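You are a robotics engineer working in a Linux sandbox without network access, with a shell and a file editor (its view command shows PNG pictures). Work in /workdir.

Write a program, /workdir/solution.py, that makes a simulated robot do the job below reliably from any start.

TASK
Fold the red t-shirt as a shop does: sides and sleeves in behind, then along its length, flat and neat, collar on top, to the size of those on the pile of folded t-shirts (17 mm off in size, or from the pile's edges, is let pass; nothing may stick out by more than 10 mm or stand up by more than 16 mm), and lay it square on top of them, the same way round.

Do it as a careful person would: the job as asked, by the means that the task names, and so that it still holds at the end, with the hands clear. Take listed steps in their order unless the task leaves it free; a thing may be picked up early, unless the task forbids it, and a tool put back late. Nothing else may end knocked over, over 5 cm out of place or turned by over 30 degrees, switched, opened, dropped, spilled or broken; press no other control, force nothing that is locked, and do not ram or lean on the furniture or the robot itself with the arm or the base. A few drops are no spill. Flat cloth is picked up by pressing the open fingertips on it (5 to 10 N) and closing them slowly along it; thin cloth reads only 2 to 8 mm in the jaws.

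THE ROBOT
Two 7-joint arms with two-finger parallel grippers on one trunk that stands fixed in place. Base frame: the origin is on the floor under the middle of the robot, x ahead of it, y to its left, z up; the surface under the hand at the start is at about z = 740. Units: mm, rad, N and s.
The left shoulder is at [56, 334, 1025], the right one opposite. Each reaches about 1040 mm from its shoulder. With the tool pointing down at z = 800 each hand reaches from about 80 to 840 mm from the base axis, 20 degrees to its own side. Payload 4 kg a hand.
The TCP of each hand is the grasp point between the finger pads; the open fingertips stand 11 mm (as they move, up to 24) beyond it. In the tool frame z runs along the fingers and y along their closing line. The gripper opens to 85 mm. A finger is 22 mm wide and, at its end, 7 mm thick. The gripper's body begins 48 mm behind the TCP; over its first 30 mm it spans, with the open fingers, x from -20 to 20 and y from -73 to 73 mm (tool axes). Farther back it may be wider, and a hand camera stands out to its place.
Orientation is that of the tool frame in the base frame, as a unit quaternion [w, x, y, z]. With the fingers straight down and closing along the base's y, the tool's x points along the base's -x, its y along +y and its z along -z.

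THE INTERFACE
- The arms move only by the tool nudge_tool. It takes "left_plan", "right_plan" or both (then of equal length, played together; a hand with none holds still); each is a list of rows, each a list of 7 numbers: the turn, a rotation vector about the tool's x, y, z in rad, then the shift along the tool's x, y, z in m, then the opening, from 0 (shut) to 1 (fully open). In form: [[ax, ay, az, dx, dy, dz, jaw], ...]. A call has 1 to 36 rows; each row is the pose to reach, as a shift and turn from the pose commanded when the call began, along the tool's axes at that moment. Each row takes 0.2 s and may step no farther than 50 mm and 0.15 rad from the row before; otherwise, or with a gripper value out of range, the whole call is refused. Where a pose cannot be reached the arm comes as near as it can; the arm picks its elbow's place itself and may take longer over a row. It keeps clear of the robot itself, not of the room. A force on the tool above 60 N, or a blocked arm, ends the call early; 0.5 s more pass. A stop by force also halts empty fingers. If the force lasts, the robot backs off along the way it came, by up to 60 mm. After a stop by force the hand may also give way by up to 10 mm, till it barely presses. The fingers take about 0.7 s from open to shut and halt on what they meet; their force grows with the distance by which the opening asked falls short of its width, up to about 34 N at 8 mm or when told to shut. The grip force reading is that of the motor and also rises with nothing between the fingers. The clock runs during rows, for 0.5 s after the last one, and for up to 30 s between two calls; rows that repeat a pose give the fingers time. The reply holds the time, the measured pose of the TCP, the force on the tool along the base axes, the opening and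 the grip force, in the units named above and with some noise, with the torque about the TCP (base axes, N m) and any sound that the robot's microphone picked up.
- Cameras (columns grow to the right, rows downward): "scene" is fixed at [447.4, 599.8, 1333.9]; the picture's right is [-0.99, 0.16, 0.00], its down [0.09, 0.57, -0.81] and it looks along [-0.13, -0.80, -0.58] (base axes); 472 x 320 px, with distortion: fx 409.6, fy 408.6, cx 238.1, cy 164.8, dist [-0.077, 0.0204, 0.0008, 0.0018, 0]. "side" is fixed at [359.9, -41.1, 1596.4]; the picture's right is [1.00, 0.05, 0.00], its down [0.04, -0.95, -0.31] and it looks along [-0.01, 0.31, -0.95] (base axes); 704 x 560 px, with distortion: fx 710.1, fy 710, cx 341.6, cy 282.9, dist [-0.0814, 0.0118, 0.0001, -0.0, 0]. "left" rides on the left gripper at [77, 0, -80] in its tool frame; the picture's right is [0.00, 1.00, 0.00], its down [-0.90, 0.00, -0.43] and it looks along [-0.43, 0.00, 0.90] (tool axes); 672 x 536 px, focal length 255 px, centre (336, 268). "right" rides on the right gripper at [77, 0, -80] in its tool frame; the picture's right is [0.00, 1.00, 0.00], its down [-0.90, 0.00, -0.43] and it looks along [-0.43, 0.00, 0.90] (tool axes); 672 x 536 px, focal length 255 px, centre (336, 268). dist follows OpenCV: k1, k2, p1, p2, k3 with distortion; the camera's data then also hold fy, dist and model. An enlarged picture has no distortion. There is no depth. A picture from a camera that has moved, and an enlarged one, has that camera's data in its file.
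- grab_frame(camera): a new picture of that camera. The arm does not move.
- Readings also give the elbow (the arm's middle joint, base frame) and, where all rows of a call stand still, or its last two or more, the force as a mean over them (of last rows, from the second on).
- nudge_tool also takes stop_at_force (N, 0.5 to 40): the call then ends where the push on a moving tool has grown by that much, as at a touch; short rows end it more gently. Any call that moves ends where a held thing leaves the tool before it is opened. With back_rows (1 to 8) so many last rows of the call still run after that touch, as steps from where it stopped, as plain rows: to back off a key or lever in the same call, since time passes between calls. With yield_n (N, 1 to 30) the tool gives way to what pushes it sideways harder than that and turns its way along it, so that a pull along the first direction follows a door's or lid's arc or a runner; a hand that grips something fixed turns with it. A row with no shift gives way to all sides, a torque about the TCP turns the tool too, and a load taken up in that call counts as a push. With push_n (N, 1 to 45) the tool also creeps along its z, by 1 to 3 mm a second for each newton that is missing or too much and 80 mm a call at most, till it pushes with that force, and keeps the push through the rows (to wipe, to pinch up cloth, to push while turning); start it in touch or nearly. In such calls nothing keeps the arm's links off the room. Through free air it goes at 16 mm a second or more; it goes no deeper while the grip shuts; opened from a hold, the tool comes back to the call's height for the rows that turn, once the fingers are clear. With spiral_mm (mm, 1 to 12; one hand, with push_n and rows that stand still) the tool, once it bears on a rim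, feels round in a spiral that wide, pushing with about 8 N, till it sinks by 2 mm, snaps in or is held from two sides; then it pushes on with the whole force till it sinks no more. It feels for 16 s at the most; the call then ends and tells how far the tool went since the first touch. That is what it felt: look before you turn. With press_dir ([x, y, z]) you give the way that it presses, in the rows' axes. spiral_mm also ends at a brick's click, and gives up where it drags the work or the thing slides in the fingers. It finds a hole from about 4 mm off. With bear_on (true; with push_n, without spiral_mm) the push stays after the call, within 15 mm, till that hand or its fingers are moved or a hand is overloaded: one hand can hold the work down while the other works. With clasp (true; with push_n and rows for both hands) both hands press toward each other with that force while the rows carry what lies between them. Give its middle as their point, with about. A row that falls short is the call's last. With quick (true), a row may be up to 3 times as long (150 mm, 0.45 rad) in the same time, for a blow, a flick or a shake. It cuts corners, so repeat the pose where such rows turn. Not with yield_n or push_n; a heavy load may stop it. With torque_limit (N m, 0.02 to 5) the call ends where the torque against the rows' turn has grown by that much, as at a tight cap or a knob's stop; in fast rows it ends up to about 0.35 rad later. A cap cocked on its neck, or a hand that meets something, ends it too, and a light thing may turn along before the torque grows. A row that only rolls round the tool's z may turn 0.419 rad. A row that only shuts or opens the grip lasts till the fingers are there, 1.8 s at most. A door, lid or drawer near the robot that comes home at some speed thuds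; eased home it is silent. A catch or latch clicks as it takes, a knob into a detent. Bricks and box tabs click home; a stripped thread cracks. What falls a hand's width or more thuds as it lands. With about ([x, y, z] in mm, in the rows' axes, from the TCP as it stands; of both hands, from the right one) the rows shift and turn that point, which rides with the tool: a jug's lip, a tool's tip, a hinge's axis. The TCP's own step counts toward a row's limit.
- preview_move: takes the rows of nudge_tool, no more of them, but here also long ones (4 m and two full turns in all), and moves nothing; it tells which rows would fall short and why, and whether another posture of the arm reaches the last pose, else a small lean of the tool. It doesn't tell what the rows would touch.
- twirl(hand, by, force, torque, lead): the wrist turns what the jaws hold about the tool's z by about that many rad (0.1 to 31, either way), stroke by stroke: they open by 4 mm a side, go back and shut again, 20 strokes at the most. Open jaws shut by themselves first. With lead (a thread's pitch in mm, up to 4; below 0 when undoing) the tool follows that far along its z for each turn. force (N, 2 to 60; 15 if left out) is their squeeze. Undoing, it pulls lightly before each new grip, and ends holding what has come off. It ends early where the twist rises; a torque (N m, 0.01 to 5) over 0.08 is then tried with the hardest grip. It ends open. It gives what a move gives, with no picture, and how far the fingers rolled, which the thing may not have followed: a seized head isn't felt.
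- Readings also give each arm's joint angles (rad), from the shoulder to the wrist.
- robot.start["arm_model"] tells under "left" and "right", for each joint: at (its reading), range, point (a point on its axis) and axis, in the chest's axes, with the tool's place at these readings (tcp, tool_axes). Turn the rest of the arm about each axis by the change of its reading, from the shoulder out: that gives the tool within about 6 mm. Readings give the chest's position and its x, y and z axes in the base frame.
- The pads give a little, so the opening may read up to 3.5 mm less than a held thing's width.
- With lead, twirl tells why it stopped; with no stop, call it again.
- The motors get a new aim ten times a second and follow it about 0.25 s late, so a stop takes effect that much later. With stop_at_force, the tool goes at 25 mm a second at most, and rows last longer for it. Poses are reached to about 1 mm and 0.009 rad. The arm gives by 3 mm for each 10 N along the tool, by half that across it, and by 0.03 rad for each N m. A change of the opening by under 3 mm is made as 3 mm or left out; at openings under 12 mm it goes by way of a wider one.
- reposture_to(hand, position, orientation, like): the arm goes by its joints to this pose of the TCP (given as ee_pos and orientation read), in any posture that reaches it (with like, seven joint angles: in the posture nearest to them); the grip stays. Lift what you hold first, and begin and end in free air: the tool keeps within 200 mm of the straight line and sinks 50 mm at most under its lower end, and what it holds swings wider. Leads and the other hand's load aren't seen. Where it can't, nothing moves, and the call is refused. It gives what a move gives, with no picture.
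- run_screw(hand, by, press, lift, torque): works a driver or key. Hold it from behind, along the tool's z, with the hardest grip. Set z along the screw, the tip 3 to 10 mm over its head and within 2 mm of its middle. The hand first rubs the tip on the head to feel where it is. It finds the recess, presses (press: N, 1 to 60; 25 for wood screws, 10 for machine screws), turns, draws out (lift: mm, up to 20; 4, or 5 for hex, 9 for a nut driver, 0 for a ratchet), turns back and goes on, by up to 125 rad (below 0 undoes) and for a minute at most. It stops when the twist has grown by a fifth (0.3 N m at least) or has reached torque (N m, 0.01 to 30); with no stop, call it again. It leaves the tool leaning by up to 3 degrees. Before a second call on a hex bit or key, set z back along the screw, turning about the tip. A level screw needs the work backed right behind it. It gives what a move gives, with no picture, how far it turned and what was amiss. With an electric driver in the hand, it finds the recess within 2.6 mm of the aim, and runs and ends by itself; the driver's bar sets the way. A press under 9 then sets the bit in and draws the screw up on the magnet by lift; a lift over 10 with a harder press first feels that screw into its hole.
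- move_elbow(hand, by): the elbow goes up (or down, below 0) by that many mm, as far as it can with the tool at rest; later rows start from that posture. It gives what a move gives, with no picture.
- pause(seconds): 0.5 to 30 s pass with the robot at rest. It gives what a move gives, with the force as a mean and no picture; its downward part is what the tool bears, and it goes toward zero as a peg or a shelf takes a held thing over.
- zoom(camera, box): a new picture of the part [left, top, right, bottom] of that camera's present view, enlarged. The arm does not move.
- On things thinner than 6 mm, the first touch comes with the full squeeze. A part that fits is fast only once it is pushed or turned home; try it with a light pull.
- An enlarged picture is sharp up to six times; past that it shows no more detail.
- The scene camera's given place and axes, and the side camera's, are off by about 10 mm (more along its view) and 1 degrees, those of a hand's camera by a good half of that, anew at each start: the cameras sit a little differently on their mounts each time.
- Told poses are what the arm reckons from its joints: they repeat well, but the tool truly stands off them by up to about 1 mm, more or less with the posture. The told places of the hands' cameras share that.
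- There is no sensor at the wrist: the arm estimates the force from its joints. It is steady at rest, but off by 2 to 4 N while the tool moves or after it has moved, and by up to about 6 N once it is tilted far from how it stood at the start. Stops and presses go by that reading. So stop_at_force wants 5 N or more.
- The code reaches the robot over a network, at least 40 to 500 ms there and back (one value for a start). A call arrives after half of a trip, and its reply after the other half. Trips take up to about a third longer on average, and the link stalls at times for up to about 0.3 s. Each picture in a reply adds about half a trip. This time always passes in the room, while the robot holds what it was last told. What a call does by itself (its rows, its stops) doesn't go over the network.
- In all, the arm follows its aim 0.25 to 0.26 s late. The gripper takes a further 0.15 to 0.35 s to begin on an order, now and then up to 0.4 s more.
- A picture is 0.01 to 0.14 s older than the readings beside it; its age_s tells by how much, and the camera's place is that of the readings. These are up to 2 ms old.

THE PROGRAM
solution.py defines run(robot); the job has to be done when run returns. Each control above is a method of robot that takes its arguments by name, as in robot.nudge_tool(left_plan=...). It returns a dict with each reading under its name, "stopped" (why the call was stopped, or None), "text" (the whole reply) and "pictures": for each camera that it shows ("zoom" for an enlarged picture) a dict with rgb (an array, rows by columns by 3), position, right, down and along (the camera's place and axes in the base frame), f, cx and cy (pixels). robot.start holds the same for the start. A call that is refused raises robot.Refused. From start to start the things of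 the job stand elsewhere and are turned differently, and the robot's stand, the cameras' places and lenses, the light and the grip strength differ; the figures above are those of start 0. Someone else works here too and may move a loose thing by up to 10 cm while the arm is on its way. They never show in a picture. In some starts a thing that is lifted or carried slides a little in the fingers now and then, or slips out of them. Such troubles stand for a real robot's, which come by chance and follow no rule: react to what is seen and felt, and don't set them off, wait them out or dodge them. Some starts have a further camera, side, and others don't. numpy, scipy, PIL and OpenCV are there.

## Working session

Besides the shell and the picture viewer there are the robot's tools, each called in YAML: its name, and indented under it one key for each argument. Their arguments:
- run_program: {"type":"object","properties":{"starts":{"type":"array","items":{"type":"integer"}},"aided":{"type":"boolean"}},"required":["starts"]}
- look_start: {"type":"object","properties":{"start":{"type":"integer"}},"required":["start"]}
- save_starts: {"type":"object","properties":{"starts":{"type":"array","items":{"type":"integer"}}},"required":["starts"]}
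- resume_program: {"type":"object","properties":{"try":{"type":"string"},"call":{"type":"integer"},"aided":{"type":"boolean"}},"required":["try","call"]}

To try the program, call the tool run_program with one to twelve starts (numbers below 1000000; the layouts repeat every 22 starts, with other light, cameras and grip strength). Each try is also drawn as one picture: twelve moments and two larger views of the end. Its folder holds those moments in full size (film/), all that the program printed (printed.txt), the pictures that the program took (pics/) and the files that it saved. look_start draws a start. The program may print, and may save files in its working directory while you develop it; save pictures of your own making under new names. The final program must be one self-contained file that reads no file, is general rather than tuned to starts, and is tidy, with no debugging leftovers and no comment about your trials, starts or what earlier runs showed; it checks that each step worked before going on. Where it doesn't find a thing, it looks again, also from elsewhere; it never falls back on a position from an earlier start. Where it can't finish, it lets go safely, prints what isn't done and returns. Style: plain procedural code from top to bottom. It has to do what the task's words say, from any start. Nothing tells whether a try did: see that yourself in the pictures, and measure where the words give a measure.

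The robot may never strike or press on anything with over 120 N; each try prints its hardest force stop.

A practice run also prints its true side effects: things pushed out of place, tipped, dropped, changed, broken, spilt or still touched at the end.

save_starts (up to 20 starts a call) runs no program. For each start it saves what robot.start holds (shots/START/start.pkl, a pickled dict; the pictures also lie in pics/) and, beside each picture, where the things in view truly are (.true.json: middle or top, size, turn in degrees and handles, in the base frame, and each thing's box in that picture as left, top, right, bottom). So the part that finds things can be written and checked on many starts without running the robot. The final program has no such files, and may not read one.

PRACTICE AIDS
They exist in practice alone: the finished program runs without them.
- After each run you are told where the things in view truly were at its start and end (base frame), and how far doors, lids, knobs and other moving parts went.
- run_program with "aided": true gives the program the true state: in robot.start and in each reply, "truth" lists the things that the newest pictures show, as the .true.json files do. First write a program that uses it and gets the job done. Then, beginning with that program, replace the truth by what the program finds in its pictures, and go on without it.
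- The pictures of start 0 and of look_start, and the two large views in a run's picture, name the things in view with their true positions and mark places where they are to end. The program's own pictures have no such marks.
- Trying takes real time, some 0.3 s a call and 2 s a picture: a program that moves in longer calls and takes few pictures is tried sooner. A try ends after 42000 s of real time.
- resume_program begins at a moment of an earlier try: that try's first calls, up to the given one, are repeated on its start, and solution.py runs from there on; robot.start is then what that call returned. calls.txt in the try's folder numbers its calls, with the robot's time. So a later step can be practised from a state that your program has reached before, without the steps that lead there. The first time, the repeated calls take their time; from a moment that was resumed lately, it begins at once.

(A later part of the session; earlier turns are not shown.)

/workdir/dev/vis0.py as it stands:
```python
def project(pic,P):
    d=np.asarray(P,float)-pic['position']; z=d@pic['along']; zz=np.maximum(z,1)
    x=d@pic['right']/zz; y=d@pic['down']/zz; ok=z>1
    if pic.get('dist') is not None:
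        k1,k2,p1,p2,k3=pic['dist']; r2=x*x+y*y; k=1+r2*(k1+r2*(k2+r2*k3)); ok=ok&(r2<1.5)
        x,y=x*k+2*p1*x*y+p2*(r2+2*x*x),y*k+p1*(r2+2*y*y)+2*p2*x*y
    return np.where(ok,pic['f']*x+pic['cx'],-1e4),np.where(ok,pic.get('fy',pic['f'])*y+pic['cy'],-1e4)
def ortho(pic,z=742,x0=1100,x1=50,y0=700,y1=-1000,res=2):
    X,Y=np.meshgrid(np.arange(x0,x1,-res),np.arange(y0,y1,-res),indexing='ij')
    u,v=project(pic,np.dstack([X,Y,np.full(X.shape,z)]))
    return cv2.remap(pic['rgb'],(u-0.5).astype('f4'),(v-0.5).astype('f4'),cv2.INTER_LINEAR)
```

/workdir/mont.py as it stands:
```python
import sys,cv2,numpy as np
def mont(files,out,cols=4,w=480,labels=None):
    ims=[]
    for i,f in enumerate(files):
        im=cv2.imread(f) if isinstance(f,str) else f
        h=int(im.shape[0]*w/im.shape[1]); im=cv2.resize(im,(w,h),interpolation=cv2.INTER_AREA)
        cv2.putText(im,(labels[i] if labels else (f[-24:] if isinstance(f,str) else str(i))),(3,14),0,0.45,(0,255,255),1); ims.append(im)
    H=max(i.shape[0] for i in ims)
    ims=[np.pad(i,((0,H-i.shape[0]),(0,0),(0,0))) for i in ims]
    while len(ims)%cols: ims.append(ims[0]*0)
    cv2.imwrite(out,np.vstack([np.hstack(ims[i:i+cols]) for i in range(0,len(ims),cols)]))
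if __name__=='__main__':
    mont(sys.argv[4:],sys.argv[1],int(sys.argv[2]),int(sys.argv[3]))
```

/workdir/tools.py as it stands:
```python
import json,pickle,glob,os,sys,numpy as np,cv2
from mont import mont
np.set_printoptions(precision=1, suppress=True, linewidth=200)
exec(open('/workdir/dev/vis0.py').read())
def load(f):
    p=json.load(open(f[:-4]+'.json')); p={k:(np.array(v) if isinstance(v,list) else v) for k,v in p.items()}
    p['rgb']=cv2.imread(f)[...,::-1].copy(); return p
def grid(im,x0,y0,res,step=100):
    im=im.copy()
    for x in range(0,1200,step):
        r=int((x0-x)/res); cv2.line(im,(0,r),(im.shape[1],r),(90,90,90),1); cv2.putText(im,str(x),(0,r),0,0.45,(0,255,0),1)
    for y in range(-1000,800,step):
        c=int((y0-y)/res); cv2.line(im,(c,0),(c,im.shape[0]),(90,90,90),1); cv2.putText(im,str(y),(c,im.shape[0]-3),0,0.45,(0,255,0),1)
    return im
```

View /workdir/tmp/m.jpg

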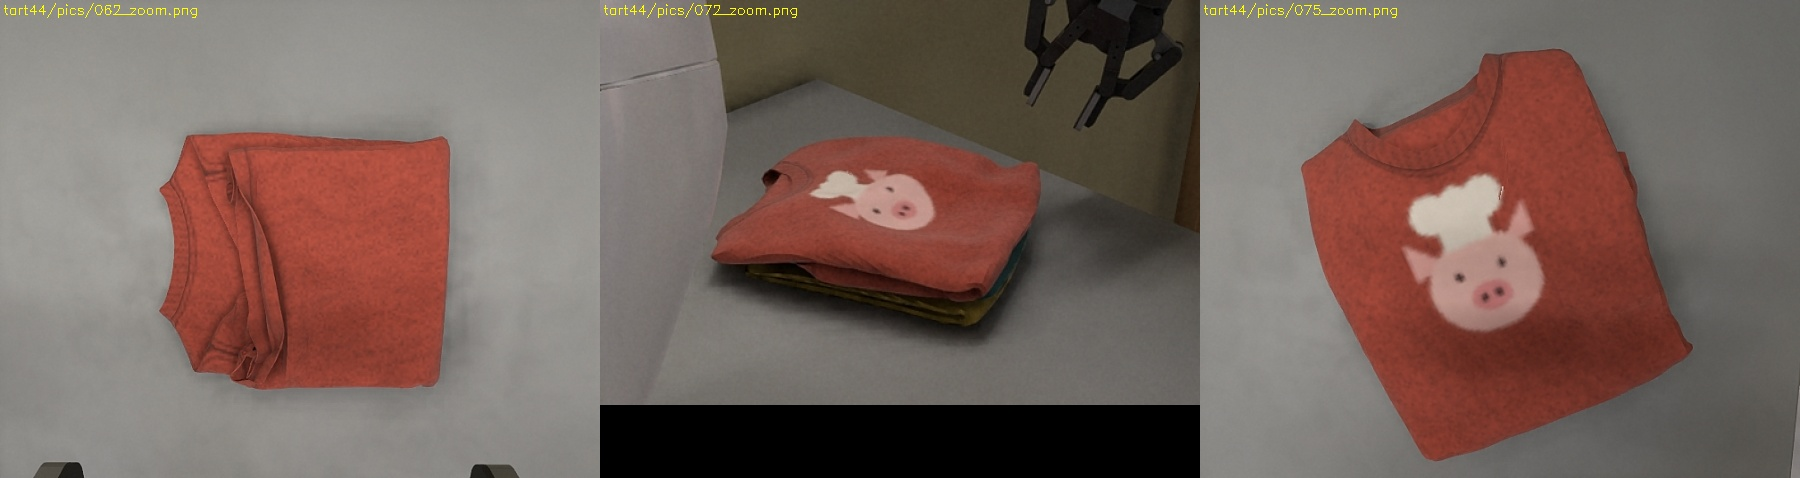

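```bash
mkdir -p /workdir/src && cd /workdir && cat > src/a_motion.py <<'E'
"""Spread the red t-shirt out, fold it as a shop does and lay it on the pile."""
import re
from types import SimpleNamespace

import cv2
import numpy as np
from scipy.optimize import least_squares
from scipy.spatial import cKDTree
from scipy.spatial.transform import Rotation

TABLE_Z = 740.0
HANDS = ("left", "right")
SIDE = {"left": 1, "right": -1}
SHOULDER = {hand: np.array([58.0, 332.0 * SIDE[hand], 1025.0]) for hand in HANDS}
UPPER_ARM, FOREARM = 421.0, 314.0
WRIST_TO_TIP, TCP_TO_TIP = 334.0, 24.0
# Outermost points of a hand, in its tool frame from the fingertips.
HAND_HULL = np.array([[100, 25, -100], [100, -25, -100], [-85, 25, -100], [-85, -25, -100],
                      [0, 68, -65], [0, -68, -65], [0, 0, -340.0]])

# A way point is [x, y, height of the fingertips over the table, yaw, lean x, lean y, jaw].
XY, HEIGHT, YAW, LEAN, JAW = slice(0, 2), 2, 3, slice(4, 6), 6

world = SimpleNamespace()


class Setback(Exception):
    """A step did not work; the hands let go and the shirt is looked at afresh."""


# ---------------------------------------------------------------- geometry

def unit(vector):
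    return np.asarray(vector, float) / max(np.linalg.norm(vector), 1e-9)


def heading(vector):
    return np.degrees(np.arctan2(vector[1], vector[0]))


def toward(degrees):
    return np.array([np.cos(np.radians(degrees)), np.sin(np.radians(degrees))])


def nearest_turn(degrees, wanted, period):
    return degrees + period * np.round((wanted - degrees) / period)


# ---------------------------------------------------------------- moving the arms

def waypoint(xy, height, yaw=0.0, lean=(0, 0), jaw=0.0):
    return np.array([xy[0], xy[1], height, yaw, lean[0], lean[1], jaw], float)


def changed(point, up=0.0, shift=(0, 0), jaw=None):
    return waypoint(point[XY] + shift, point[HEIGHT] + up, point[YAW], point[LEAN],
                    point[JAW] if jaw is None else jaw)


def tool_rotation(yaw, lean):
    """Fingers down with the camera toward yaw, then swung by |lean| degrees toward lean."""
    swing = Rotation.from_rotvec(np.radians([lean[1], -lean[0], 0]))
    return swing * Rotation.from_euler("xz", [180, yaw], degrees=True)


def measured_pose(hand):
    w, x, y, z = world.reading[hand + "_orientation"]
    return np.array(world.reading[hand + "_ee_pos"], float), Rotation.from_quat([x, y, z, w])


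def measured_waypoint(hand, yaw_near, jaw):
    position, rotation = measured_pose(hand)
    along = rotation.apply([0, 0, 1])
    lean = np.degrees(np.arccos(min(1.0, -along[2]))) * unit(along[:2])
    yaw = heading((tool_rotation(0, lean) * tool_rotation(0, (0, 0))).inv().apply(rotation.apply([1, 0, 0])))
    tip = position + TCP_TO_TIP * along
    return waypoint(tip, tip[2] - TABLE_Z, nearest_turn(yaw, yaw_near, 360), lean, jaw)


def reachable(hand, tip, rotation):
    """Whether the arm, elbow up, takes this pose with the hand clear of the wall."""
    along = rotation.apply([0, 0, 1])
    wrist = tip - WRIST_TO_TIP * along - SHOULDER[hand]
    distance = np.linalg.norm(wrist)
    if not 285 < distance < 716 or np.hypot(*wrist[:2]) < 215:
        return False
    if tip[0] + rotation.apply(HAND_HULL)[:, 0].max() > world.far - 15:
        return False
    out = wrist / distance
    bend = np.arccos((distance ** 2 + FOREARM ** 2 - UPPER_ARM ** 2) / (2 * distance * FOREARM))
    forearm = out * np.cos(bend) - unit([0, 0, 1] - out * out[2]) * np.sin(bend)
    return forearm @ along > np.cos(np.radians(105))


def tool_pose(hand, point):
    """TCP pose of a way point, leaning further to or from the shoulder only as reach demands."""
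    tip = np.array([*point[XY], TABLE_Z + point[HEIGHT]])
    out = unit(point[XY] - SHOULDER[hand][:2])
    for extra in sorted(range(-50, 86), key=abs):
        rotation = tool_rotation(point[YAW], point[LEAN] + extra * out)
        if reachable(hand, tip, rotation):
            return tip - rotation.apply([0, 0, TCP_TO_TIP]), rotation
    raise Setback(f"the {hand} hand can't reach {tip.round()}")


def rows_along(paths, steps):
    """Cut the hands' paths into equally many rows of (position, rotation, jaw)."""
    rows = {hand: [] for hand in paths}
    for leg, step in enumerate(steps):
        turn = 0.35 if step > 45 else 0.13
        count, excess = 0, 2.0
        while excess > 1:
            count = max(count + 1, int(count * excess))
            if count > 90:
                raise Setback("no smooth way there")
            cut = {}
            for hand, path in paths.items():
                points = np.linspace(path[leg - 1] if leg else world.at[hand], path[leg], count + 1)
                cut[hand] = [(*tool_pose(hand, point), point[JAW]) for point in points]
            excess = max(max(np.linalg.norm(b[0] - a[0]) / step, (a[1].inv() * b[1]).magnitude() / turn)
                         for poses in cut.values() for a, b in zip(poses, poses[1:]))
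        for hand in paths:
            rows[hand] += cut[hand][1:]
    return rows


def plans_from_here(rows, quick):
    """Rows as nudge_tool takes them, led in from where the hands truly are."""
    plans = {}
    for hand, poses in rows.items():
        position, rotation = measured_pose(hand)
        back = rotation.inv()
        plans[hand] = np.array([[*(back * r).as_rotvec(), *back.apply(p - position) / 1000, jaw]
                                for p, r, jaw in poses])
    gap = max(max(np.linalg.norm(plan[0, :3]) / 0.148, np.linalg.norm(plan[0, 3:6]) / 0.049)
              for plan in plans.values())
    lead = int(gap / (3 if quick else 1))
    shares = np.ones((lead, 7))
    shares[:, :6] = np.arange(1, lead + 1)[:, None] / (lead + 1)
    return {hand + "_plan": np.vstack([shares * plan[0], plan])[:36].tolist() for hand, plan in plans.items()}, lead


def move(paths, step=45):
    """Take one hand or both along way points; step is mm a row, one number or one for each leg."""
    paths = {hand: np.atleast_2d(path) for hand, path in paths.items()}
    steps = np.broadcast_to(step, max(map(len, paths.values())))
    quick = bool(steps.max() > 45)
    rows = rows_along(paths, steps)
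    hitches = 0
    while any(rows.values()):
        plans, lead = plans_from_here(rows, quick)
        world.reading = world.robot.nudge_tool(**plans, quick=quick)
        stopped = world.reading["stopped"]
        short = re.search(r"out of reach.*?row (\d+)", world.reading["text"])
        hitches += bool(short)
        if stopped or hitches > 2:
            for hand, path in paths.items():
                jaw = world.reading[hand + "_gripper_width"] / 85
                world.at[hand] = measured_waypoint(hand, (world.at[hand][YAW] + path[-1][YAW]) / 2,
                                                   min(jaw, 1.0) if jaw > 0.2 else 0.0)
            raise Setback(stopped or "an arm fell short")
        if short:
            raise_elbows()
        done = max(0, (int(short[1]) - 1 if short else 36) - lead)
        rows = {hand: poses[done:] for hand, poses in rows.items()}
    for hand, path in paths.items():
        world.at[hand] = path[-1].copy()


def raise_elbows():
    for hand in HANDS:
        try:
            world.reading = world.robot.move_elbow(hand=hand, by=200)
        except world.robot.Refused:
            continue


def reposture(hand, point):
    """Go to a way point with the elbow up and all rolling joints mid-range."""
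    position, rotation = tool_pose(hand, point)
    along = rotation.apply([0, 0, 1])
    wrist = position - (WRIST_TO_TIP - TCP_TO_TIP) * along - SHOULDER[hand]
    distance, bearing = np.linalg.norm(wrist), np.radians(heading(wrist))
    elbow = np.arccos((distance ** 2 - UPPER_ARM ** 2 - FOREARM ** 2) / (2 * UPPER_ARM * FOREARM))
    shoulder = (np.arccos(wrist[2] / distance)
                - np.arccos((distance ** 2 + UPPER_ARM ** 2 - FOREARM ** 2) / (2 * distance * UPPER_ARM)))
    like = np.array([-SIDE[hand] * bearing, shoulder, 0, elbow, 0, np.arccos(along[2]) - shoulder - elbow,
                     SIDE[hand] * (bearing - np.radians(point[YAW]))])
    world.reading = world.robot.reposture_to(hand=hand, position=position.tolist(), like=like.tolist(),
                                             orientation=np.roll(rotation.as_quat(), 1).tolist())
    world.at[hand] = point.copy()


def parked(hand):
    return waypoint((400, 380 * SIDE[hand]), 260, jaw=world.at[hand][JAW])


E
cat > dev/s1.py <<'E'
def run(robot):
    import traceback,sys
    np.set_printoptions(precision=2, suppress=True, linewidth=200)
    try:
        world.robot=robot; world.reading=robot.start; world.far=820
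        world.at={h:measured_waypoint(h,0,1.0) for h in HANDS}
        print(world.at)
        for h in HANDS: reposture(h,parked(h)); print(world.reading['time_s'],world.reading[h+'_joint angles'])
        move({'right':waypoint((470,-100),470,0,(14,0),1)},120)
        p=robot.grab_frame(camera='right')['pictures']['right']
        o=ortho(p,780,1000,200,300,-1000,4).astype(float); o/=np.median(o[50:150,40:200].reshape(-1,3),0)
        m=(o[...,1]>1.4*o[...,0])&(o[...,2]>1.3*o[...,0])&(o[...,1]>.85*o[...,2]); i,j=np.nonzero(m); c=np.array([1000-4*np.median(i),300-4*np.median(j)]); print('pile',c)
        for yaw,tilt,off,hh in ((0,10,(0,0),330),(-75,10,(0,110),350),(60,25,(-70,-60),330),(0,35,(-130,90),300)):
            lean=tilt*toward(yaw); R=tool_rotation(yaw,lean); t=np.r_[c+off,hh]-R.apply([77,0,-104])
            move({'right':waypoint(t,t[2],yaw,lean,1)},120); robot.grab_frame(camera='right')
            print(world.reading['time_s'],world.reading['right_joint angles'],world.reading['right_elbow'])
        raise_elbows(); print(world.reading['time_s'],world.reading['right_joint angles'],world.reading['right_elbow'],world.reading['text'][-300:])
    except Exception: traceback.print_exc(file=sys.stdout)
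    print("\n"*3000)
E
cat src/a_motion.py dev/vis0.py dev/s1.py > solution.py
```

```text
(no output)
```

run_program:
  starts: [0,1,2,3,4,5,6,7,8,9,10]

```text
start 0: the program ran to its end; ended at 35 s after 14 calls; force stops 0; side effects: none; picture: runs/020_start0/film.png
truly, at the start (base frame, mm): red t-shirt middle [438.0, 69.0, 762.0], its own corners (two of the hem, then the upper outer ends) [[389.0, 51.0, 745.0], [405.0, 64.0, 742.0], [487.0, 21.0, 741.0], [338.0, 126.0, 741.0]], the middle of its top edge [475.0, 122.0, 742.0], 23% lying open; folded teal t-shirt middle [531.0, -301.0, 771.0], turned -65.0 degrees; folded yellow t-shirt middle [538.0, -295.0, 750.0], turned -68.0 degrees
truly, at the end (base frame, mm): red t-shirt middle [438.0, 69.0, 762.0], its own corners (two of the hem, then the upper outer ends) [[389.0, 51.0, 745.0], [405.0, 64.0, 742.0], [487.0, 21.0, 741.0], [338.0, 126.0, 741.0]], the middle of its top edge [475.0, 122.0, 742.0], 23% lying open; folded teal t-shirt middle [531.0, -301.0, 771.0], turned -65.0 degrees; folded yellow t-shirt middle [538.0, -295.0, 750.0], turned -68.0 degrees

start 1: the program ran to its end; ended at 38 s after 14 calls; force stops 0; side effects: none; picture: runs/020_start1/film.png
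truly, at the start (base frame, mm): red t-shirt middle [601.0, -105.0, 762.0], its own corners (two of the hem, then the upper outer ends) [[549.0, -112.0, 745.0], [567.0, -103.0, 742.0], [639.0, -161.0, 741.0], [515.0, -28.0, 741.0]], the middle of its top edge [648.0, -60.0, 742.0], 23% lying open; folded teal t-shirt middle [638.0, -524.0, 771.0], turned -69.0 degrees; folded yellow t-shirt middle [646.0, -516.0, 750.0], turned -71.0 degrees
truly, at the end (base frame, mm): red t-shirt middle [601.0, -105.0, 762.0], its own corners (two of the hem, then the upper outer ends) [[549.0, -112.0, 745.0], [567.0, -103.0, 742.0], [639.0, -161.0, 741.0], [515.0, -28.0, 741.0]], the middle of its top edge [648.0, -60.0, 742.0], 23% lying open; folded teal t-shirt middle [638.0, -524.0, 771.0], turned -69.0 degrees; folded yellow t-shirt middle [646.0, -516.0, 750.0], turned -71.0 degrees

start 2: the program ran to its end; ended at 32 s after 14 calls; force stops 0; side effects: none; picture: runs/020_start2/film.png
truly, at the start (base frame, mm): red t-shirt middle [540.0, 145.0, 762.0], its own corners (two of the hem, then the upper outer ends) [[490.0, 130.0, 745.0], [507.0, 142.0, 742.0], [586.0, 95.0, 741.0], [443.0, 209.0, 741.0]], the middle of its top edge [580.0, 197.0, 742.0], 23% lying open; folded teal t-shirt middle [587.0, -322.0, 771.0], turned -92.0 degrees; folded yellow t-shirt middle [597.0, -321.0, 750.0], turned -95.0 degrees
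truly, at the end (base frame, mm): red t-shirt middle [540.0, 145.0, 762.0], its own corners (two of the hem, then the upper outer ends) [[490.0, 130.0, 745.0], [507.0, 142.0, 742.0], [586.0, 95.0, 741.0], [443.0, 209.0, 741.0]], the middle of its top edge [580.0, 197.0, 742.0], 23% lying open; folded teal t-shirt middle [587.0, -322.0, 771.0], turned -92.0 degrees; folded yellow t-shirt middle [597.0, -321.0, 750.0], turned -95.0 degrees

start 3: the program ran to its end; ended at 37 s after 14 calls; force stops 0; side effects: none; picture: runs/020_start3/film.png
truly, at the start (base frame, mm): red t-shirt middle [553.0, 156.0, 762.0], its own corners (two of the hem, then the upper outer ends) [[501.0, 147.0, 745.0], [520.0, 157.0, 742.0], [593.0, 101.0, 741.0], [464.0, 231.0, 741.0]], the middle of its top edge [599.0, 203.0, 742.0], 23% lying open; folded teal t-shirt middle [441.0, -292.0, 771.0], turned -108.0 degrees; folded yellow t-shirt middle [451.0, -291.0, 750.0], turned -110.0 degrees
truly, at the end (base frame, mm): red t-shirt middle [553.0, 156.0, 762.0], its own corners (two of the hem, then the upper outer ends) [[501.0, 147.0, 745.0], [520.0, 157.0, 742.0], [593.0, 101.0, 741.0], [464.0, 231.0, 741.0]], the middle of its top edge [599.0, 203.0, 742.0], 23% lying open; folded teal t-shirt middle [441.0, -292.0, 771.0], turned -108.0 degrees; folded yellow t-shirt middle [451.0, -291.0, 750.0], turned -110.0 degrees

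start 4: the program ran to its end; ended at 37 s after 14 calls; force stops 0; side effects: none; picture: runs/020_start4/film.png
truly, at the start (base frame, mm): red t-shirt middle [546.0, -129.0, 762.0], its own corners (two of the hem, then the upper outer ends) [[499.0, -152.0, 745.0], [514.0, -137.0, 742.0], [600.0, -171.0, 741.0], [440.0, -82.0, 741.0]], the middle of its top edge [577.0, -72.0, 742.0], 22% lying open; folded teal t-shirt middle [576.0, -537.0, 771.0], turned -63.0 degrees; folded yellow t-shirt middle [582.0, -533.0, 750.0], turned -65.0 degrees
truly, at the end (base frame, mm): red t-shirt middle [546.0, -129.0, 762.0], its own corners (two of the hem, then the upper outer ends) [[499.0, -152.0, 745.0], [514.0, -137.0, 742.0], [600.0, -171.0, 741.0], [440.0, -82.0, 741.0]], the middle of its top edge [577.0, -72.0, 742.0], 22% lying open; folded teal t-shirt middle [576.0, -537.0, 771.0], turned -63.0 degrees; folded yellow t-shirt middle [582.0, -533.0, 750.0], turned -65.0 degrees

start 5: the program ran to its end; ended at 33 s after 14 calls; force stops 0; side effects: none; picture: runs/020_start5/film.png
truly, at the start (base frame, mm): red t-shirt middle [610.0, 16.0, 762.0], its own corners (two of the hem, then the upper outer ends) [[560.0, 3.0, 745.0], [577.0, 14.0, 742.0], [655.0, -35.0, 741.0], [516.0, 84.0, 741.0]], the middle of its top edge [652.0, 66.0, 742.0], 23% lying open; folded teal t-shirt middle [540.0, -384.0, 771.0], turned -114.0 degrees; folded yellow t-shirt middle [549.0, -380.0, 750.0], turned -117.0 degrees
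truly, at the end (base frame, mm): red t-shirt middle [610.0, 16.0, 762.0], its own corners (two of the hem, then the upper outer ends) [[560.0, 3.0, 745.0], [577.0, 14.0, 742.0], [655.0, -35.0, 741.0], [516.0, 84.0, 741.0]], the middle of its top edge [652.0, 66.0, 742.0], 23% lying open; folded teal t-shirt middle [540.0, -384.0, 771.0], turned -114.0 degrees; folded yellow t-shirt middle [549.0, -380.0, 750.0], turned -117.0 degrees

start 6: the program ran to its end; ended at 33 s after 14 calls; force stops 0; side effects: none; picture: runs/020_start6/film.png
truly, at the start (base frame, mm): red t-shirt middle [564.0, -197.0, 762.0], its own corners (two of the hem, then the upper outer ends) [[512.0, -196.0, 745.0], [532.0, -190.0, 742.0], [593.0, -259.0, 741.0], [491.0, -108.0, 741.0]], the middle of its top edge [618.0, -160.0, 742.0], 23% lying open; folded teal t-shirt middle [529.0, -536.0, 771.0], turned -76.0 degrees; folded yellow t-shirt middle [539.0, -524.0, 750.0], turned -79.0 degrees
truly, at the end (base frame, mm): red t-shirt middle [564.0, -197.0, 762.0], its own corners (two of the hem, then the upper outer ends) [[512.0, -196.0, 745.0], [532.0, -190.0, 742.0], [593.0, -259.0, 741.0], [491.0, -108.0, 741.0]], the middle of its top edge [618.0, -160.0, 742.0], 23% lying open; folded teal t-shirt middle [529.0, -536.0, 771.0], turned -76.0 degrees; folded yellow t-shirt middle [539.0, -524.0, 750.0], turned -79.0 degrees

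start 7: the program ran to its end; ended at 33 s after 14 calls; force stops 0; side effects: none; picture: runs/020_start7/film.png
truly, at the start (base frame, mm): red t-shirt middle [580.0, 66.0, 762.0], its own corners (two of the hem, then the upper outer ends) [[528.0, 61.0, 745.0], [547.0, 69.0, 742.0], [615.0, 8.0, 741.0], [498.0, 147.0, 741.0]], the middle of its top edge [630.0, 109.0, 742.0], 23% lying open; folded teal t-shirt middle [638.0, -275.0, 771.0], turned -114.0 degrees; folded yellow t-shirt middle [647.0, -270.0, 750.0], turned -117.0 degrees
truly, at the end (base frame, mm): red t-shirt middle [580.0, 66.0, 762.0], its own corners (two of the hem, then the upper outer ends) [[528.0, 61.0, 745.0], [547.0, 69.0, 742.0], [615.0, 8.0, 741.0], [498.0, 147.0, 741.0]], the middle of its top edge [630.0, 109.0, 742.0], 23% lying open; folded teal t-shirt middle [638.0, -275.0, 771.0], turned -114.0 degrees; folded yellow t-shirt middle [647.0, -270.0, 750.0], turned -117.0 degrees

start 8: the program ran to its end; ended at 32 s after 14 calls; force stops 0; side effects: none; picture: runs/020_start8/film.png
truly, at the start (base frame, mm): red t-shirt middle [477.0, -17.0, 762.0], its own corners (two of the hem, then the upper outer ends) [[427.0, -3.0, 745.0], [448.0, -2.0, 742.0], [489.0, -84.0, 741.0], [430.0, 88.0, 741.0]], the middle of its top edge [539.0, 4.0, 742.0], 23% lying open; folded teal t-shirt middle [386.0, -342.0, 771.0], turned -73.0 degrees; folded yellow t-shirt middle [395.0, -331.0, 750.0], turned -76.0 degrees
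truly, at the end (base frame, mm): red t-shirt middle [477.0, -17.0, 762.0], its own corners (two of the hem, then the upper outer ends) [[427.0, -3.0, 745.0], [448.0, -2.0, 742.0], [489.0, -84.0, 741.0], [430.0, 88.0, 741.0]], the middle of its top edge [539.0, 4.0, 742.0], 23% lying open; folded teal t-shirt middle [386.0, -342.0, 771.0], turned -73.0 degrees; folded yellow t-shirt middle [395.0, -331.0, 750.0], turned -76.0 degrees

start 9: the program ran to its end; ended at 30 s after 14 calls; force stops 0; side effects: none; picture: runs/020_start9/film.png
truly, at the start (base frame, mm): red t-shirt middle [454.0, -148.0, 762.0], its own corners (two of the hem, then the upper outer ends) [[404.0, -133.0, 745.0], [425.0, -133.0, 742.0], [465.0, -215.0, 741.0], [408.0, -42.0, 741.0]], the middle of its top edge [516.0, -127.0, 742.0], 23% lying open; folded teal t-shirt middle [580.0, -483.0, 771.0], turned -110.0 degrees; folded yellow t-shirt middle [589.0, -480.0, 750.0], turned -112.0 degrees
truly, at the end (base frame, mm): red t-shirt middle [454.0, -148.0, 762.0], its own corners (two of the hem, then the upper outer ends) [[404.0, -133.0, 745.0], [425.0, -133.0, 742.0], [465.0, -215.0, 741.0], [408.0, -42.0, 741.0]], the middle of its top edge [516.0, -127.0, 742.0], 23% lying open; folded teal t-shirt middle [580.0, -483.0, 771.0], turned -110.0 degrees; folded yellow t-shirt middle [589.0, -480.0, 750.0], turned -112.0 degrees

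start 10: the program ran to its end; ended at 31 s after 14 calls; force stops 0; side effects: none; picture: runs/020_start10/film.png
truly, at the start (base frame, mm): red t-shirt middle [552.0, -36.0, 762.0], its own corners (two of the hem, then the upper outer ends) [[507.0, -63.0, 745.0], [520.0, -48.0, 742.0], [609.0, -73.0, 741.0], [442.0, 1.0, 741.0]], the middle of its top edge [577.0, 24.0, 742.0], 23% lying open; folded teal t-shirt middle [449.0, -464.0, 771.0], turned -89.0 degrees; folded yellow t-shirt middle [459.0, -460.0, 750.0], turned -91.0 degrees
truly, at the end (base frame, mm): red t-shirt middle [552.0, -36.0, 762.0], its own corners (two of the hem, then the upper outer ends) [[507.0, -63.0, 745.0], [520.0, -48.0, 742.0], [609.0, -73.0, 741.0], [442.0, 1.0, 741.0]], the middle of its top edge [577.0, 24.0, 742.0], 23% lying open; folded teal t-shirt middle [449.0, -464.0, 771.0], turned -89.0 degrees; folded yellow t-shirt middle [459.0, -460.0, 750.0], turned -91.0 degrees
```

```bash
cd /workdir; grep -v '^$' runs/020_start{0,1}/printed.txt -h | cut -c1-300; grep -l Trace runs/020*/printed.txt
```

```text
{'left': array([397.95, 229.65, 330.7 , 179.89,   0.11,  -0.11,   1.  ]), 'right': array([534.3, -97.4, 233.6, 180. ,   0. ,   0. ,   1. ])}
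6.6 [-0.216, 0.119, -0.073, 1.806, 0.01, 1.218, 0.136]
14.2 [-0.098, 0.113, 0.059, 1.812, -0.009, 1.215, 0.155]
pile [ 536. -304.]
18.4 [0.003, 0.211, -0.073, 1.874, 0.031, 0.878, -0.087] [148.1, -335.1, 1436.1]
21.9 [0.97, 0.607, 0.833, 1.354, -0.269, 1.353, -1.487] [204.1, -132.9, 1368.1]
27.2 [-1.218, 0.435, -0.976, 1.906, -0.082, 0.88, 1.4] [112.1, -494.0, 1409.0]
32.2 [-0.051, 0.091, -0.691, 2.375, 0.92, 0.471, -1.408] [94.1, -339.1, 1444.0]
34.8 [-0.052, 0.091, -0.691, 2.375, 0.918, 0.471, -1.407] [93.0, -339.1, 1444.1] 5.2
right_grasp_force: 0.2
right_joint angles: [-0.052, 0.091, -0.691, 2.375, 0.918, 0.471, -1.407]
right_elbow: [93.0, -339.1, 1444.1]
right hand out of reach, approached as far as the arm can: row 1
chest position: [0.2, -0.1, 1024.9]
chest axes: [[1.0, 0.0, 0.0], [0.0, 1.0, 0.0], [0.0, 0.0, 1.0]]
{'left': array([ 445.  ,  116.4 ,  271.4 , -179.89,    0.  ,    0.  ,    1.  ]), 'right': array([ 528.35, -338.3 ,  229.1 , -180.  ,    0.11,    0.  ,    1.  ])}
7.5 [-0.12, 0.117, 0.035, 1.808, -0.007, 1.22, 0.161]
15.7 [-0.199, 0.117, -0.052, 1.808, 0.003, 1.216, 0.147]
pile [ 628. -520.]
20.9 [-0.436, 0.492, -0.066, 1.449, -0.042, 1.035, 0.401] [238.0, -419.1, 1395.8]
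24.6 [0.569, 0.74, 1.061, 1.251, -0.497, 1.382, -0.911] [307.1, -182.0, 1332.0]
29.3 [-1.168, 0.88, -0.934, 1.171, 0.244, 1.325, 1.452] [179.0, -629.0, 1297.0]
32.7 [-1.047, 0.272, -0.766, 2.307, -0.164, 0.058, 0.518] [108.0, -427.9, 1431.0]
37.6 [-0.815, 0.222, -0.485, 2.314, -1.066, 0.117, 1.405] [116.9, -399.0, 1436.0] .3
right_grasp_force: 0.1
right_joint angles: [-0.815, 0.222, -0.485, 2.314, -1.066, 0.117, 1.405]
right_elbow: [116.9, -399.0, 1436.0]
right hand out of reach, approached as far as the arm can: row 1
chest position: [0.1, -0.2, 1024.8]
chest axes: [[1.0, 0.0, 0.0], [0.0, 1.0, 0.0], [0.0, 0.0, 1.0]]
```

run_program:
  starts: [11,12,13,14,15,16,17,18,19,20,21]
  aided: true

```text
start 11: the program ran to its end; ended at 33 s after 14 calls; force stops 0; side effects: none; picture: runs/021_start11/film.png
truly, at the start (base frame, mm): red t-shirt middle [625.0, -95.0, 762.0], its own corners (two of the hem, then the upper outer ends) [[574.0, -109.0, 745.0], [592.0, -97.0, 742.0], [670.0, -146.0, 741.0], [529.0, -30.0, 741.0]], the middle of its top edge [666.0, -44.0, 742.0], 23% lying open; folded teal t-shirt middle [676.0, -420.0, 771.0], turned -68.0 degrees; folded yellow t-shirt middle [684.0, -412.0, 750.0], turned -71.0 degrees
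truly, at the end (base frame, mm): red t-shirt middle [625.0, -95.0, 762.0], its own corners (two of the hem, then the upper outer ends) [[574.0, -109.0, 745.0], [592.0, -97.0, 742.0], [670.0, -146.0, 741.0], [529.0, -30.0, 741.0]], the middle of its top edge [666.0, -44.0, 742.0], 23% lying open; folded teal t-shirt middle [676.0, -420.0, 771.0], turned -68.0 degrees; folded yellow t-shirt middle [684.0, -412.0, 750.0], turned -71.0 degrees

start 12: the program ran to its end; ended at 33 s after 14 calls; force stops 0; side effects: none; picture: runs/021_start12/film.png
truly, at the start (base frame, mm): red t-shirt middle [518.0, -172.0, 762.0], its own corners (two of the hem, then the upper outer ends) [[467.0, -166.0, 745.0], [487.0, -162.0, 742.0], [540.0, -237.0, 741.0], [456.0, -75.0, 741.0]], the middle of its top edge [576.0, -141.0, 742.0], 23% lying open; folded teal t-shirt middle [465.0, -430.0, 771.0], turned -58.0 degrees; folded yellow t-shirt middle [470.0, -425.0, 750.0], turned -60.0 degrees
truly, at the end (base frame, mm): red t-shirt middle [518.0, -172.0, 762.0], its own corners (two of the hem, then the upper outer ends) [[467.0, -166.0, 745.0], [487.0, -162.0, 742.0], [540.0, -237.0, 741.0], [456.0, -75.0, 741.0]], the middle of its top edge [576.0, -141.0, 742.0], 23% lying open; folded teal t-shirt middle [465.0, -430.0, 771.0], turned -58.0 degrees; folded yellow t-shirt middle [470.0, -425.0, 750.0], turned -60.0 degrees

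start 13: the program ran to its end; ended at 32 s after 14 calls; force stops 0; side effects: none; picture: runs/021_start13/film.png
truly, at the start (base frame, mm): red t-shirt middle [618.0, -124.0, 762.0], its own corners (two of the hem, then the upper outer ends) [[566.0, -124.0, 745.0], [586.0, -117.0, 742.0], [648.0, -186.0, 741.0], [545.0, -35.0, 741.0]], the middle of its top edge [672.0, -87.0, 742.0], 23% lying open; folded teal t-shirt middle [545.0, -408.0, 771.0], turned -113.0 degrees; folded yellow t-shirt middle [554.0, -404.0, 750.0], turned -116.0 degrees
truly, at the end (base frame, mm): red t-shirt middle [618.0, -124.0, 762.0], its own corners (two of the hem, then the upper outer ends) [[566.0, -124.0, 745.0], [586.0, -117.0, 742.0], [648.0, -186.0, 741.0], [545.0, -35.0, 741.0]], the middle of its top edge [672.0, -87.0, 742.0], 23% lying open; folded teal t-shirt middle [545.0, -408.0, 771.0], turned -113.0 degrees; folded yellow t-shirt middle [554.0, -404.0, 750.0], turned -116.0 degrees

start 14: the program ran to its end; ended at 32 s after 14 calls; force stops 0; side effects: none; picture: runs/021_start14/film.png
truly, at the start (base frame, mm): red t-shirt middle [494.0, -371.0, 762.0], its own corners (two of the hem, then the upper outer ends) [[442.0, -364.0, 745.0], [463.0, -360.0, 742.0], [515.0, -437.0, 741.0], [434.0, -273.0, 741.0]], the middle of its top edge [552.0, -342.0, 742.0], 23% lying open; folded teal t-shirt middle [497.0, -727.0, 771.0], turned -115.0 degrees; folded yellow t-shirt middle [506.0, -722.0, 750.0], turned -118.0 degrees
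truly, at the end (base frame, mm): red t-shirt middle [494.0, -371.0, 762.0], its own corners (two of the hem, then the upper outer ends) [[442.0, -364.0, 745.0], [463.0, -360.0, 742.0], [515.0, -437.0, 741.0], [434.0, -273.0, 741.0]], the middle of its top edge [552.0, -342.0, 742.0], 23% lying open; folded teal t-shirt middle [497.0, -727.0, 771.0], turned -115.0 degrees; folded yellow t-shirt middle [506.0, -722.0, 750.0], turned -118.0 degrees

start 15: the program ran to its end; ended at 35 s after 14 calls; force stops 0; side effects: none; picture: runs/021_start15/film.png
truly, at the start (base frame, mm): red t-shirt middle [523.0, -53.0, 762.0], its own corners (two of the hem, then the upper outer ends) [[471.0, -54.0, 745.0], [491.0, -47.0, 742.0], [554.0, -114.0, 741.0], [448.0, 35.0, 741.0]], the middle of its top edge [576.0, -15.0, 742.0], 23% lying open; folded teal t-shirt middle [611.0, -383.0, 771.0], turned -68.0 degrees; folded yellow t-shirt middle [619.0, -375.0, 750.0], turned -71.0 degrees
truly, at the end (base frame, mm): red t-shirt middle [523.0, -53.0, 762.0], its own corners (two of the hem, then the upper outer ends) [[471.0, -54.0, 745.0], [491.0, -47.0, 742.0], [554.0, -114.0, 741.0], [448.0, 35.0, 741.0]], the middle of its top edge [576.0, -15.0, 742.0], 23% lying open; folded teal t-shirt middle [611.0, -383.0, 771.0], turned -68.0 degrees; folded yellow t-shirt middle [619.0, -375.0, 750.0], turned -71.0 degrees

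start 16: the program ran to its end; ended at 29 s after 14 calls; force stops 0; side effects: none; picture: runs/021_start16/film.png
truly, at the start (base frame, mm): red t-shirt middle [627.0, -117.0, 762.0], its own corners (two of the hem, then the upper outer ends) [[577.0, -129.0, 745.0], [594.0, -118.0, 742.0], [671.0, -169.0, 741.0], [534.0, -49.0, 741.0]], the middle of its top edge [670.0, -67.0, 742.0], 23% lying open; folded teal t-shirt middle [664.0, -405.0, 771.0], turned -92.0 degrees; folded yellow t-shirt middle [674.0, -403.0, 750.0], turned -94.0 degrees
truly, at the end (base frame, mm): red t-shirt middle [627.0, -117.0, 762.0], its own corners (two of the hem, then the upper outer ends) [[577.0, -129.0, 745.0], [594.0, -118.0, 742.0], [671.0, -169.0, 741.0], [534.0, -49.0, 741.0]], the middle of its top edge [670.0, -67.0, 742.0], 23% lying open; folded teal t-shirt middle [664.0, -405.0, 771.0], turned -92.0 degrees; folded yellow t-shirt middle [674.0, -403.0, 750.0], turned -94.0 degrees

start 17: the program ran to its end; ended at 32 s after 14 calls; force stops 0; side effects: none; picture: runs/021_start17/film.png
truly, at the start (base frame, mm): red t-shirt middle [586.0, -8.0, 762.0], its own corners (two of the hem, then the upper outer ends) [[535.0, -19.0, 745.0], [553.0, -9.0, 742.0], [629.0, -61.0, 741.0], [494.0, 62.0, 741.0]], the middle of its top edge [630.0, 41.0, 742.0], 23% lying open; folded teal t-shirt middle [537.0, -431.0, 771.0], turned -97.0 degrees; folded yellow t-shirt middle [547.0, -435.0, 750.0], turned -100.0 degrees
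truly, at the end (base frame, mm): red t-shirt middle [586.0, -8.0, 762.0], its own corners (two of the hem, then the upper outer ends) [[535.0, -19.0, 745.0], [553.0, -9.0, 742.0], [629.0, -61.0, 741.0], [494.0, 62.0, 741.0]], the middle of its top edge [630.0, 41.0, 742.0], 23% lying open; folded teal t-shirt middle [537.0, -431.0, 771.0], turned -97.0 degrees; folded yellow t-shirt middle [547.0, -435.0, 750.0], turned -100.0 degrees

start 18: the program ran to its end; ended at 31 s after 14 calls; force stops 0; side effects: none; picture: runs/021_start18/film.png
truly, at the start (base frame, mm): red t-shirt middle [658.0, -118.0, 762.0], its own corners (two of the hem, then the upper outer ends) [[606.0, -125.0, 745.0], [625.0, -116.0, 742.0], [696.0, -174.0, 741.0], [571.0, -41.0, 741.0]], the middle of its top edge [705.0, -73.0, 742.0], 23% lying open; folded teal t-shirt middle [636.0, -457.0, 771.0], turned -79.0 degrees; folded yellow t-shirt middle [647.0, -445.0, 750.0], turned -82.0 degrees
truly, at the end (base frame, mm): red t-shirt middle [658.0, -118.0, 762.0], its own corners (two of the hem, then the upper outer ends) [[606.0, -125.0, 745.0], [625.0, -116.0, 742.0], [696.0, -174.0, 741.0], [571.0, -41.0, 741.0]], the middle of its top edge [705.0, -73.0, 742.0], 23% lying open; folded teal t-shirt middle [636.0, -457.0, 771.0], turned -79.0 degrees; folded yellow t-shirt middle [647.0, -445.0, 750.0], turned -82.0 degrees

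start 19: the program ran to its end; ended at 29 s after 14 calls; force stops 0; side effects: none; picture: runs/021_start19/film.png
truly, at the start (base frame, mm): red t-shirt middle [549.0, -81.0, 762.0], its own corners (two of the hem, then the upper outer ends) [[498.0, -94.0, 745.0], [516.0, -83.0, 742.0], [593.0, -132.0, 741.0], [454.0, -14.0, 741.0]], the middle of its top edge [590.0, -30.0, 742.0], 23% lying open; folded teal t-shirt middle [566.0, -488.0, 771.0], turned -83.0 degrees; folded yellow t-shirt middle [578.0, -478.0, 750.0], turned -85.0 degrees
truly, at the end (base frame, mm): red t-shirt middle [549.0, -81.0, 762.0], its own corners (two of the hem, then the upper outer ends) [[498.0, -94.0, 745.0], [516.0, -83.0, 742.0], [593.0, -132.0, 741.0], [454.0, -14.0, 741.0]], the middle of its top edge [590.0, -30.0, 742.0], 23% lying open; folded teal t-shirt middle [566.0, -488.0, 771.0], turned -83.0 degrees; folded yellow t-shirt middle [578.0, -478.0, 750.0], turned -85.0 degrees

start 20: the program ran to its end; ended at 32 s after 14 calls; force stops 0; side effects: none; picture: runs/021_start20/film.png
truly, at the start (base frame, mm): red t-shirt middle [562.0, 15.0, 762.0], its own corners (two of the hem, then the upper outer ends) [[513.0, -2.0, 745.0], [529.0, 10.0, 742.0], [610.0, -34.0, 741.0], [463.0, 74.0, 741.0]], the middle of its top edge [600.0, 68.0, 742.0], 23% lying open; folded teal t-shirt middle [526.0, -443.0, 771.0], turned -106.0 degrees; folded yellow t-shirt middle [536.0, -443.0, 750.0], turned -108.0 degrees
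truly, at the end (base frame, mm): red t-shirt middle [562.0, 15.0, 762.0], its own corners (two of the hem, then the upper outer ends) [[513.0, -2.0, 745.0], [529.0, 10.0, 742.0], [610.0, -34.0, 741.0], [463.0, 74.0, 741.0]], the middle of its top edge [600.0, 68.0, 742.0], 23% lying open; folded teal t-shirt middle [526.0, -443.0, 771.0], turned -106.0 degrees; folded yellow t-shirt middle [536.0, -443.0, 750.0], turned -108.0 degrees

start 21: the program ran to its end; ended at 33 s after 14 calls; force stops 0; side effects: none; picture: runs/021_start21/film.png
truly, at the start (base frame, mm): red t-shirt middle [579.0, 23.0, 762.0], its own corners (two of the hem, then the upper outer ends) [[529.0, 36.0, 745.0], [549.0, 37.0, 742.0], [593.0, -44.0, 741.0], [530.0, 127.0, 741.0]], the middle of its top edge [640.0, 46.0, 742.0], 23% lying open; folded teal t-shirt middle [572.0, -369.0, 771.0], turned -81.0 degrees; folded yellow t-shirt middle [583.0, -358.0, 750.0], turned -84.0 degrees
truly, at the end (base frame, mm): red t-shirt middle [579.0, 23.0, 762.0], its own corners (two of the hem, then the upper outer ends) [[529.0, 36.0, 745.0], [549.0, 37.0, 742.0], [593.0, -44.0, 741.0], [530.0, 127.0, 741.0]], the middle of its top edge [640.0, 46.0, 742.0], 23% lying open; folded teal t-shirt middle [572.0, -369.0, 771.0], turned -81.0 degrees; folded yellow t-shirt middle [583.0, -358.0, 750.0], turned -84.0 degrees
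```

```bash
cd /workdir && grep -l Trace runs/021*/printed.txt; ls runs/021_start14/pics; cat > /tmp/o.py <<'E'
from tools import *
ims=[];lab=[]
for s in range(22):
    d=glob.glob(f'runs/02[01]_start{s}')[0]
    f=[f for f in sorted(glob.glob(d+'/pics/*.png')) if '/000_' not in f][0]
    ims.append(grid(ortho(load(f),740,1100,100,750,-950,4)[...,::-1].copy(),1100,750,4,200)); lab.append(str(s))
for f in [f for f in sorted(glob.glob(d+'/pics/*.png')) if '/000_' not in f][1:4]: ims.append(cv2.imread(f)[:395]); lab.append('')
mont(ims,'tmp/m.jpg',5,400,lab)
E
PYTHONPATH=. python3 /tmp/o.py
```

```text
000_left.json
000_left.png
000_right.json
000_right.png
000_scene.json
000_scene.png
000_side.json
000_side.png
006_right.json
006_right.png
008_right.json
008_right.png
011_right.json
011_right.png
013_right.json
013_right.png
016_right.json
016_right.pngTraceback (most recent call last):
  File "/tmp/o.py", line 1, in <module>
    from tools import *
  File "/workdir/tools.py", line 1, in <module>
    import json,pickle,glob,os,sys,numpy as np,cv2
ModuleNotFoundError: No module named 'cv2'
```

View /workdir/tmp/m.jpg

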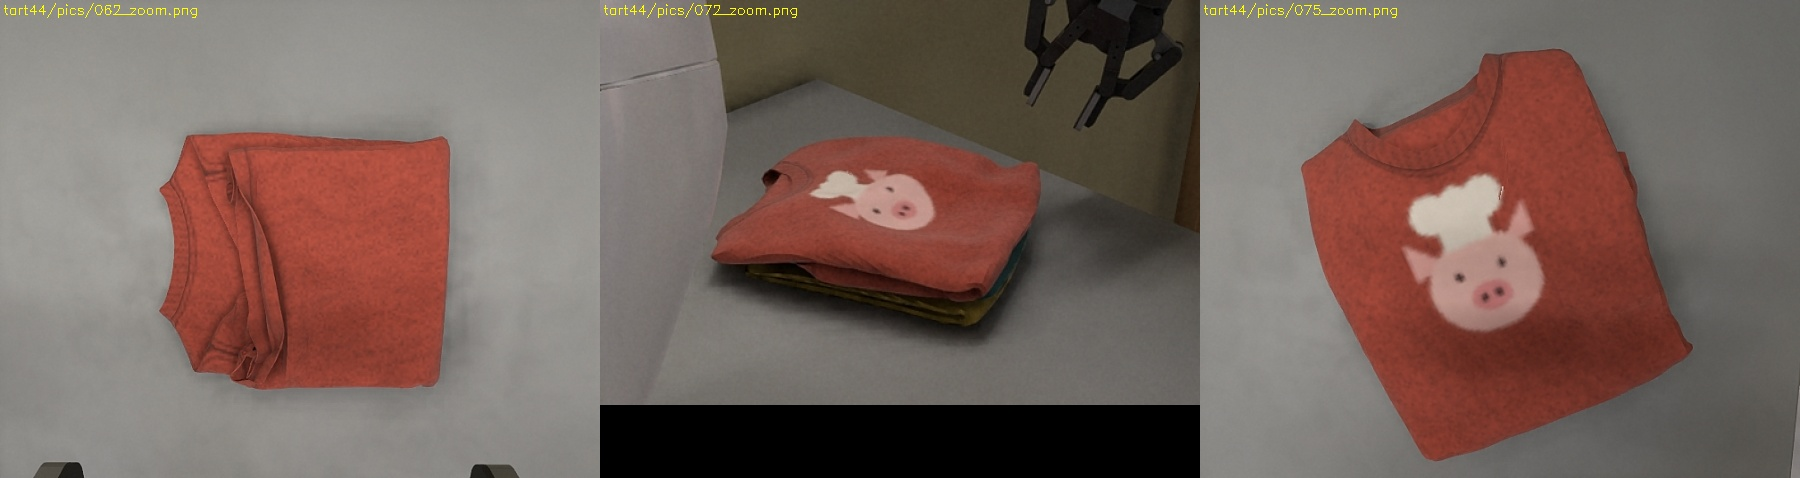

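```bash
cd /workdir && python3 - < /tmp/o.py; cat runs/021_start14/pics/006_right.json; cat runs/019_start44/pics/075_zoom.json; python3 -c "
import cv2;print(cv2.imread('runs/019_start44/pics/075_zoom.png').shape)"
```

```text
{"position": [517.6, -99.2, 1326.3], "right": [-0.0015, -1.0, 0.0016], "down": [-0.9799, 0.0017, 0.1999], "along": [-0.1999, -0.0012, -0.9799], "f": 254.7, "cx": 336.0, "cy": 268.0, "age_s": 0.046}{"position": [529.7, -300.0, 1161.2], "right": [0.0024, -1.0, 0.0015], "down": [-0.9874, -0.0021, 0.1585], "along": [-0.1585, -0.0019, -0.9874], "f": 598.8, "cx": 337.2, "cy": 385.5, "age_s": 0.03}(536, 672, 3)
```

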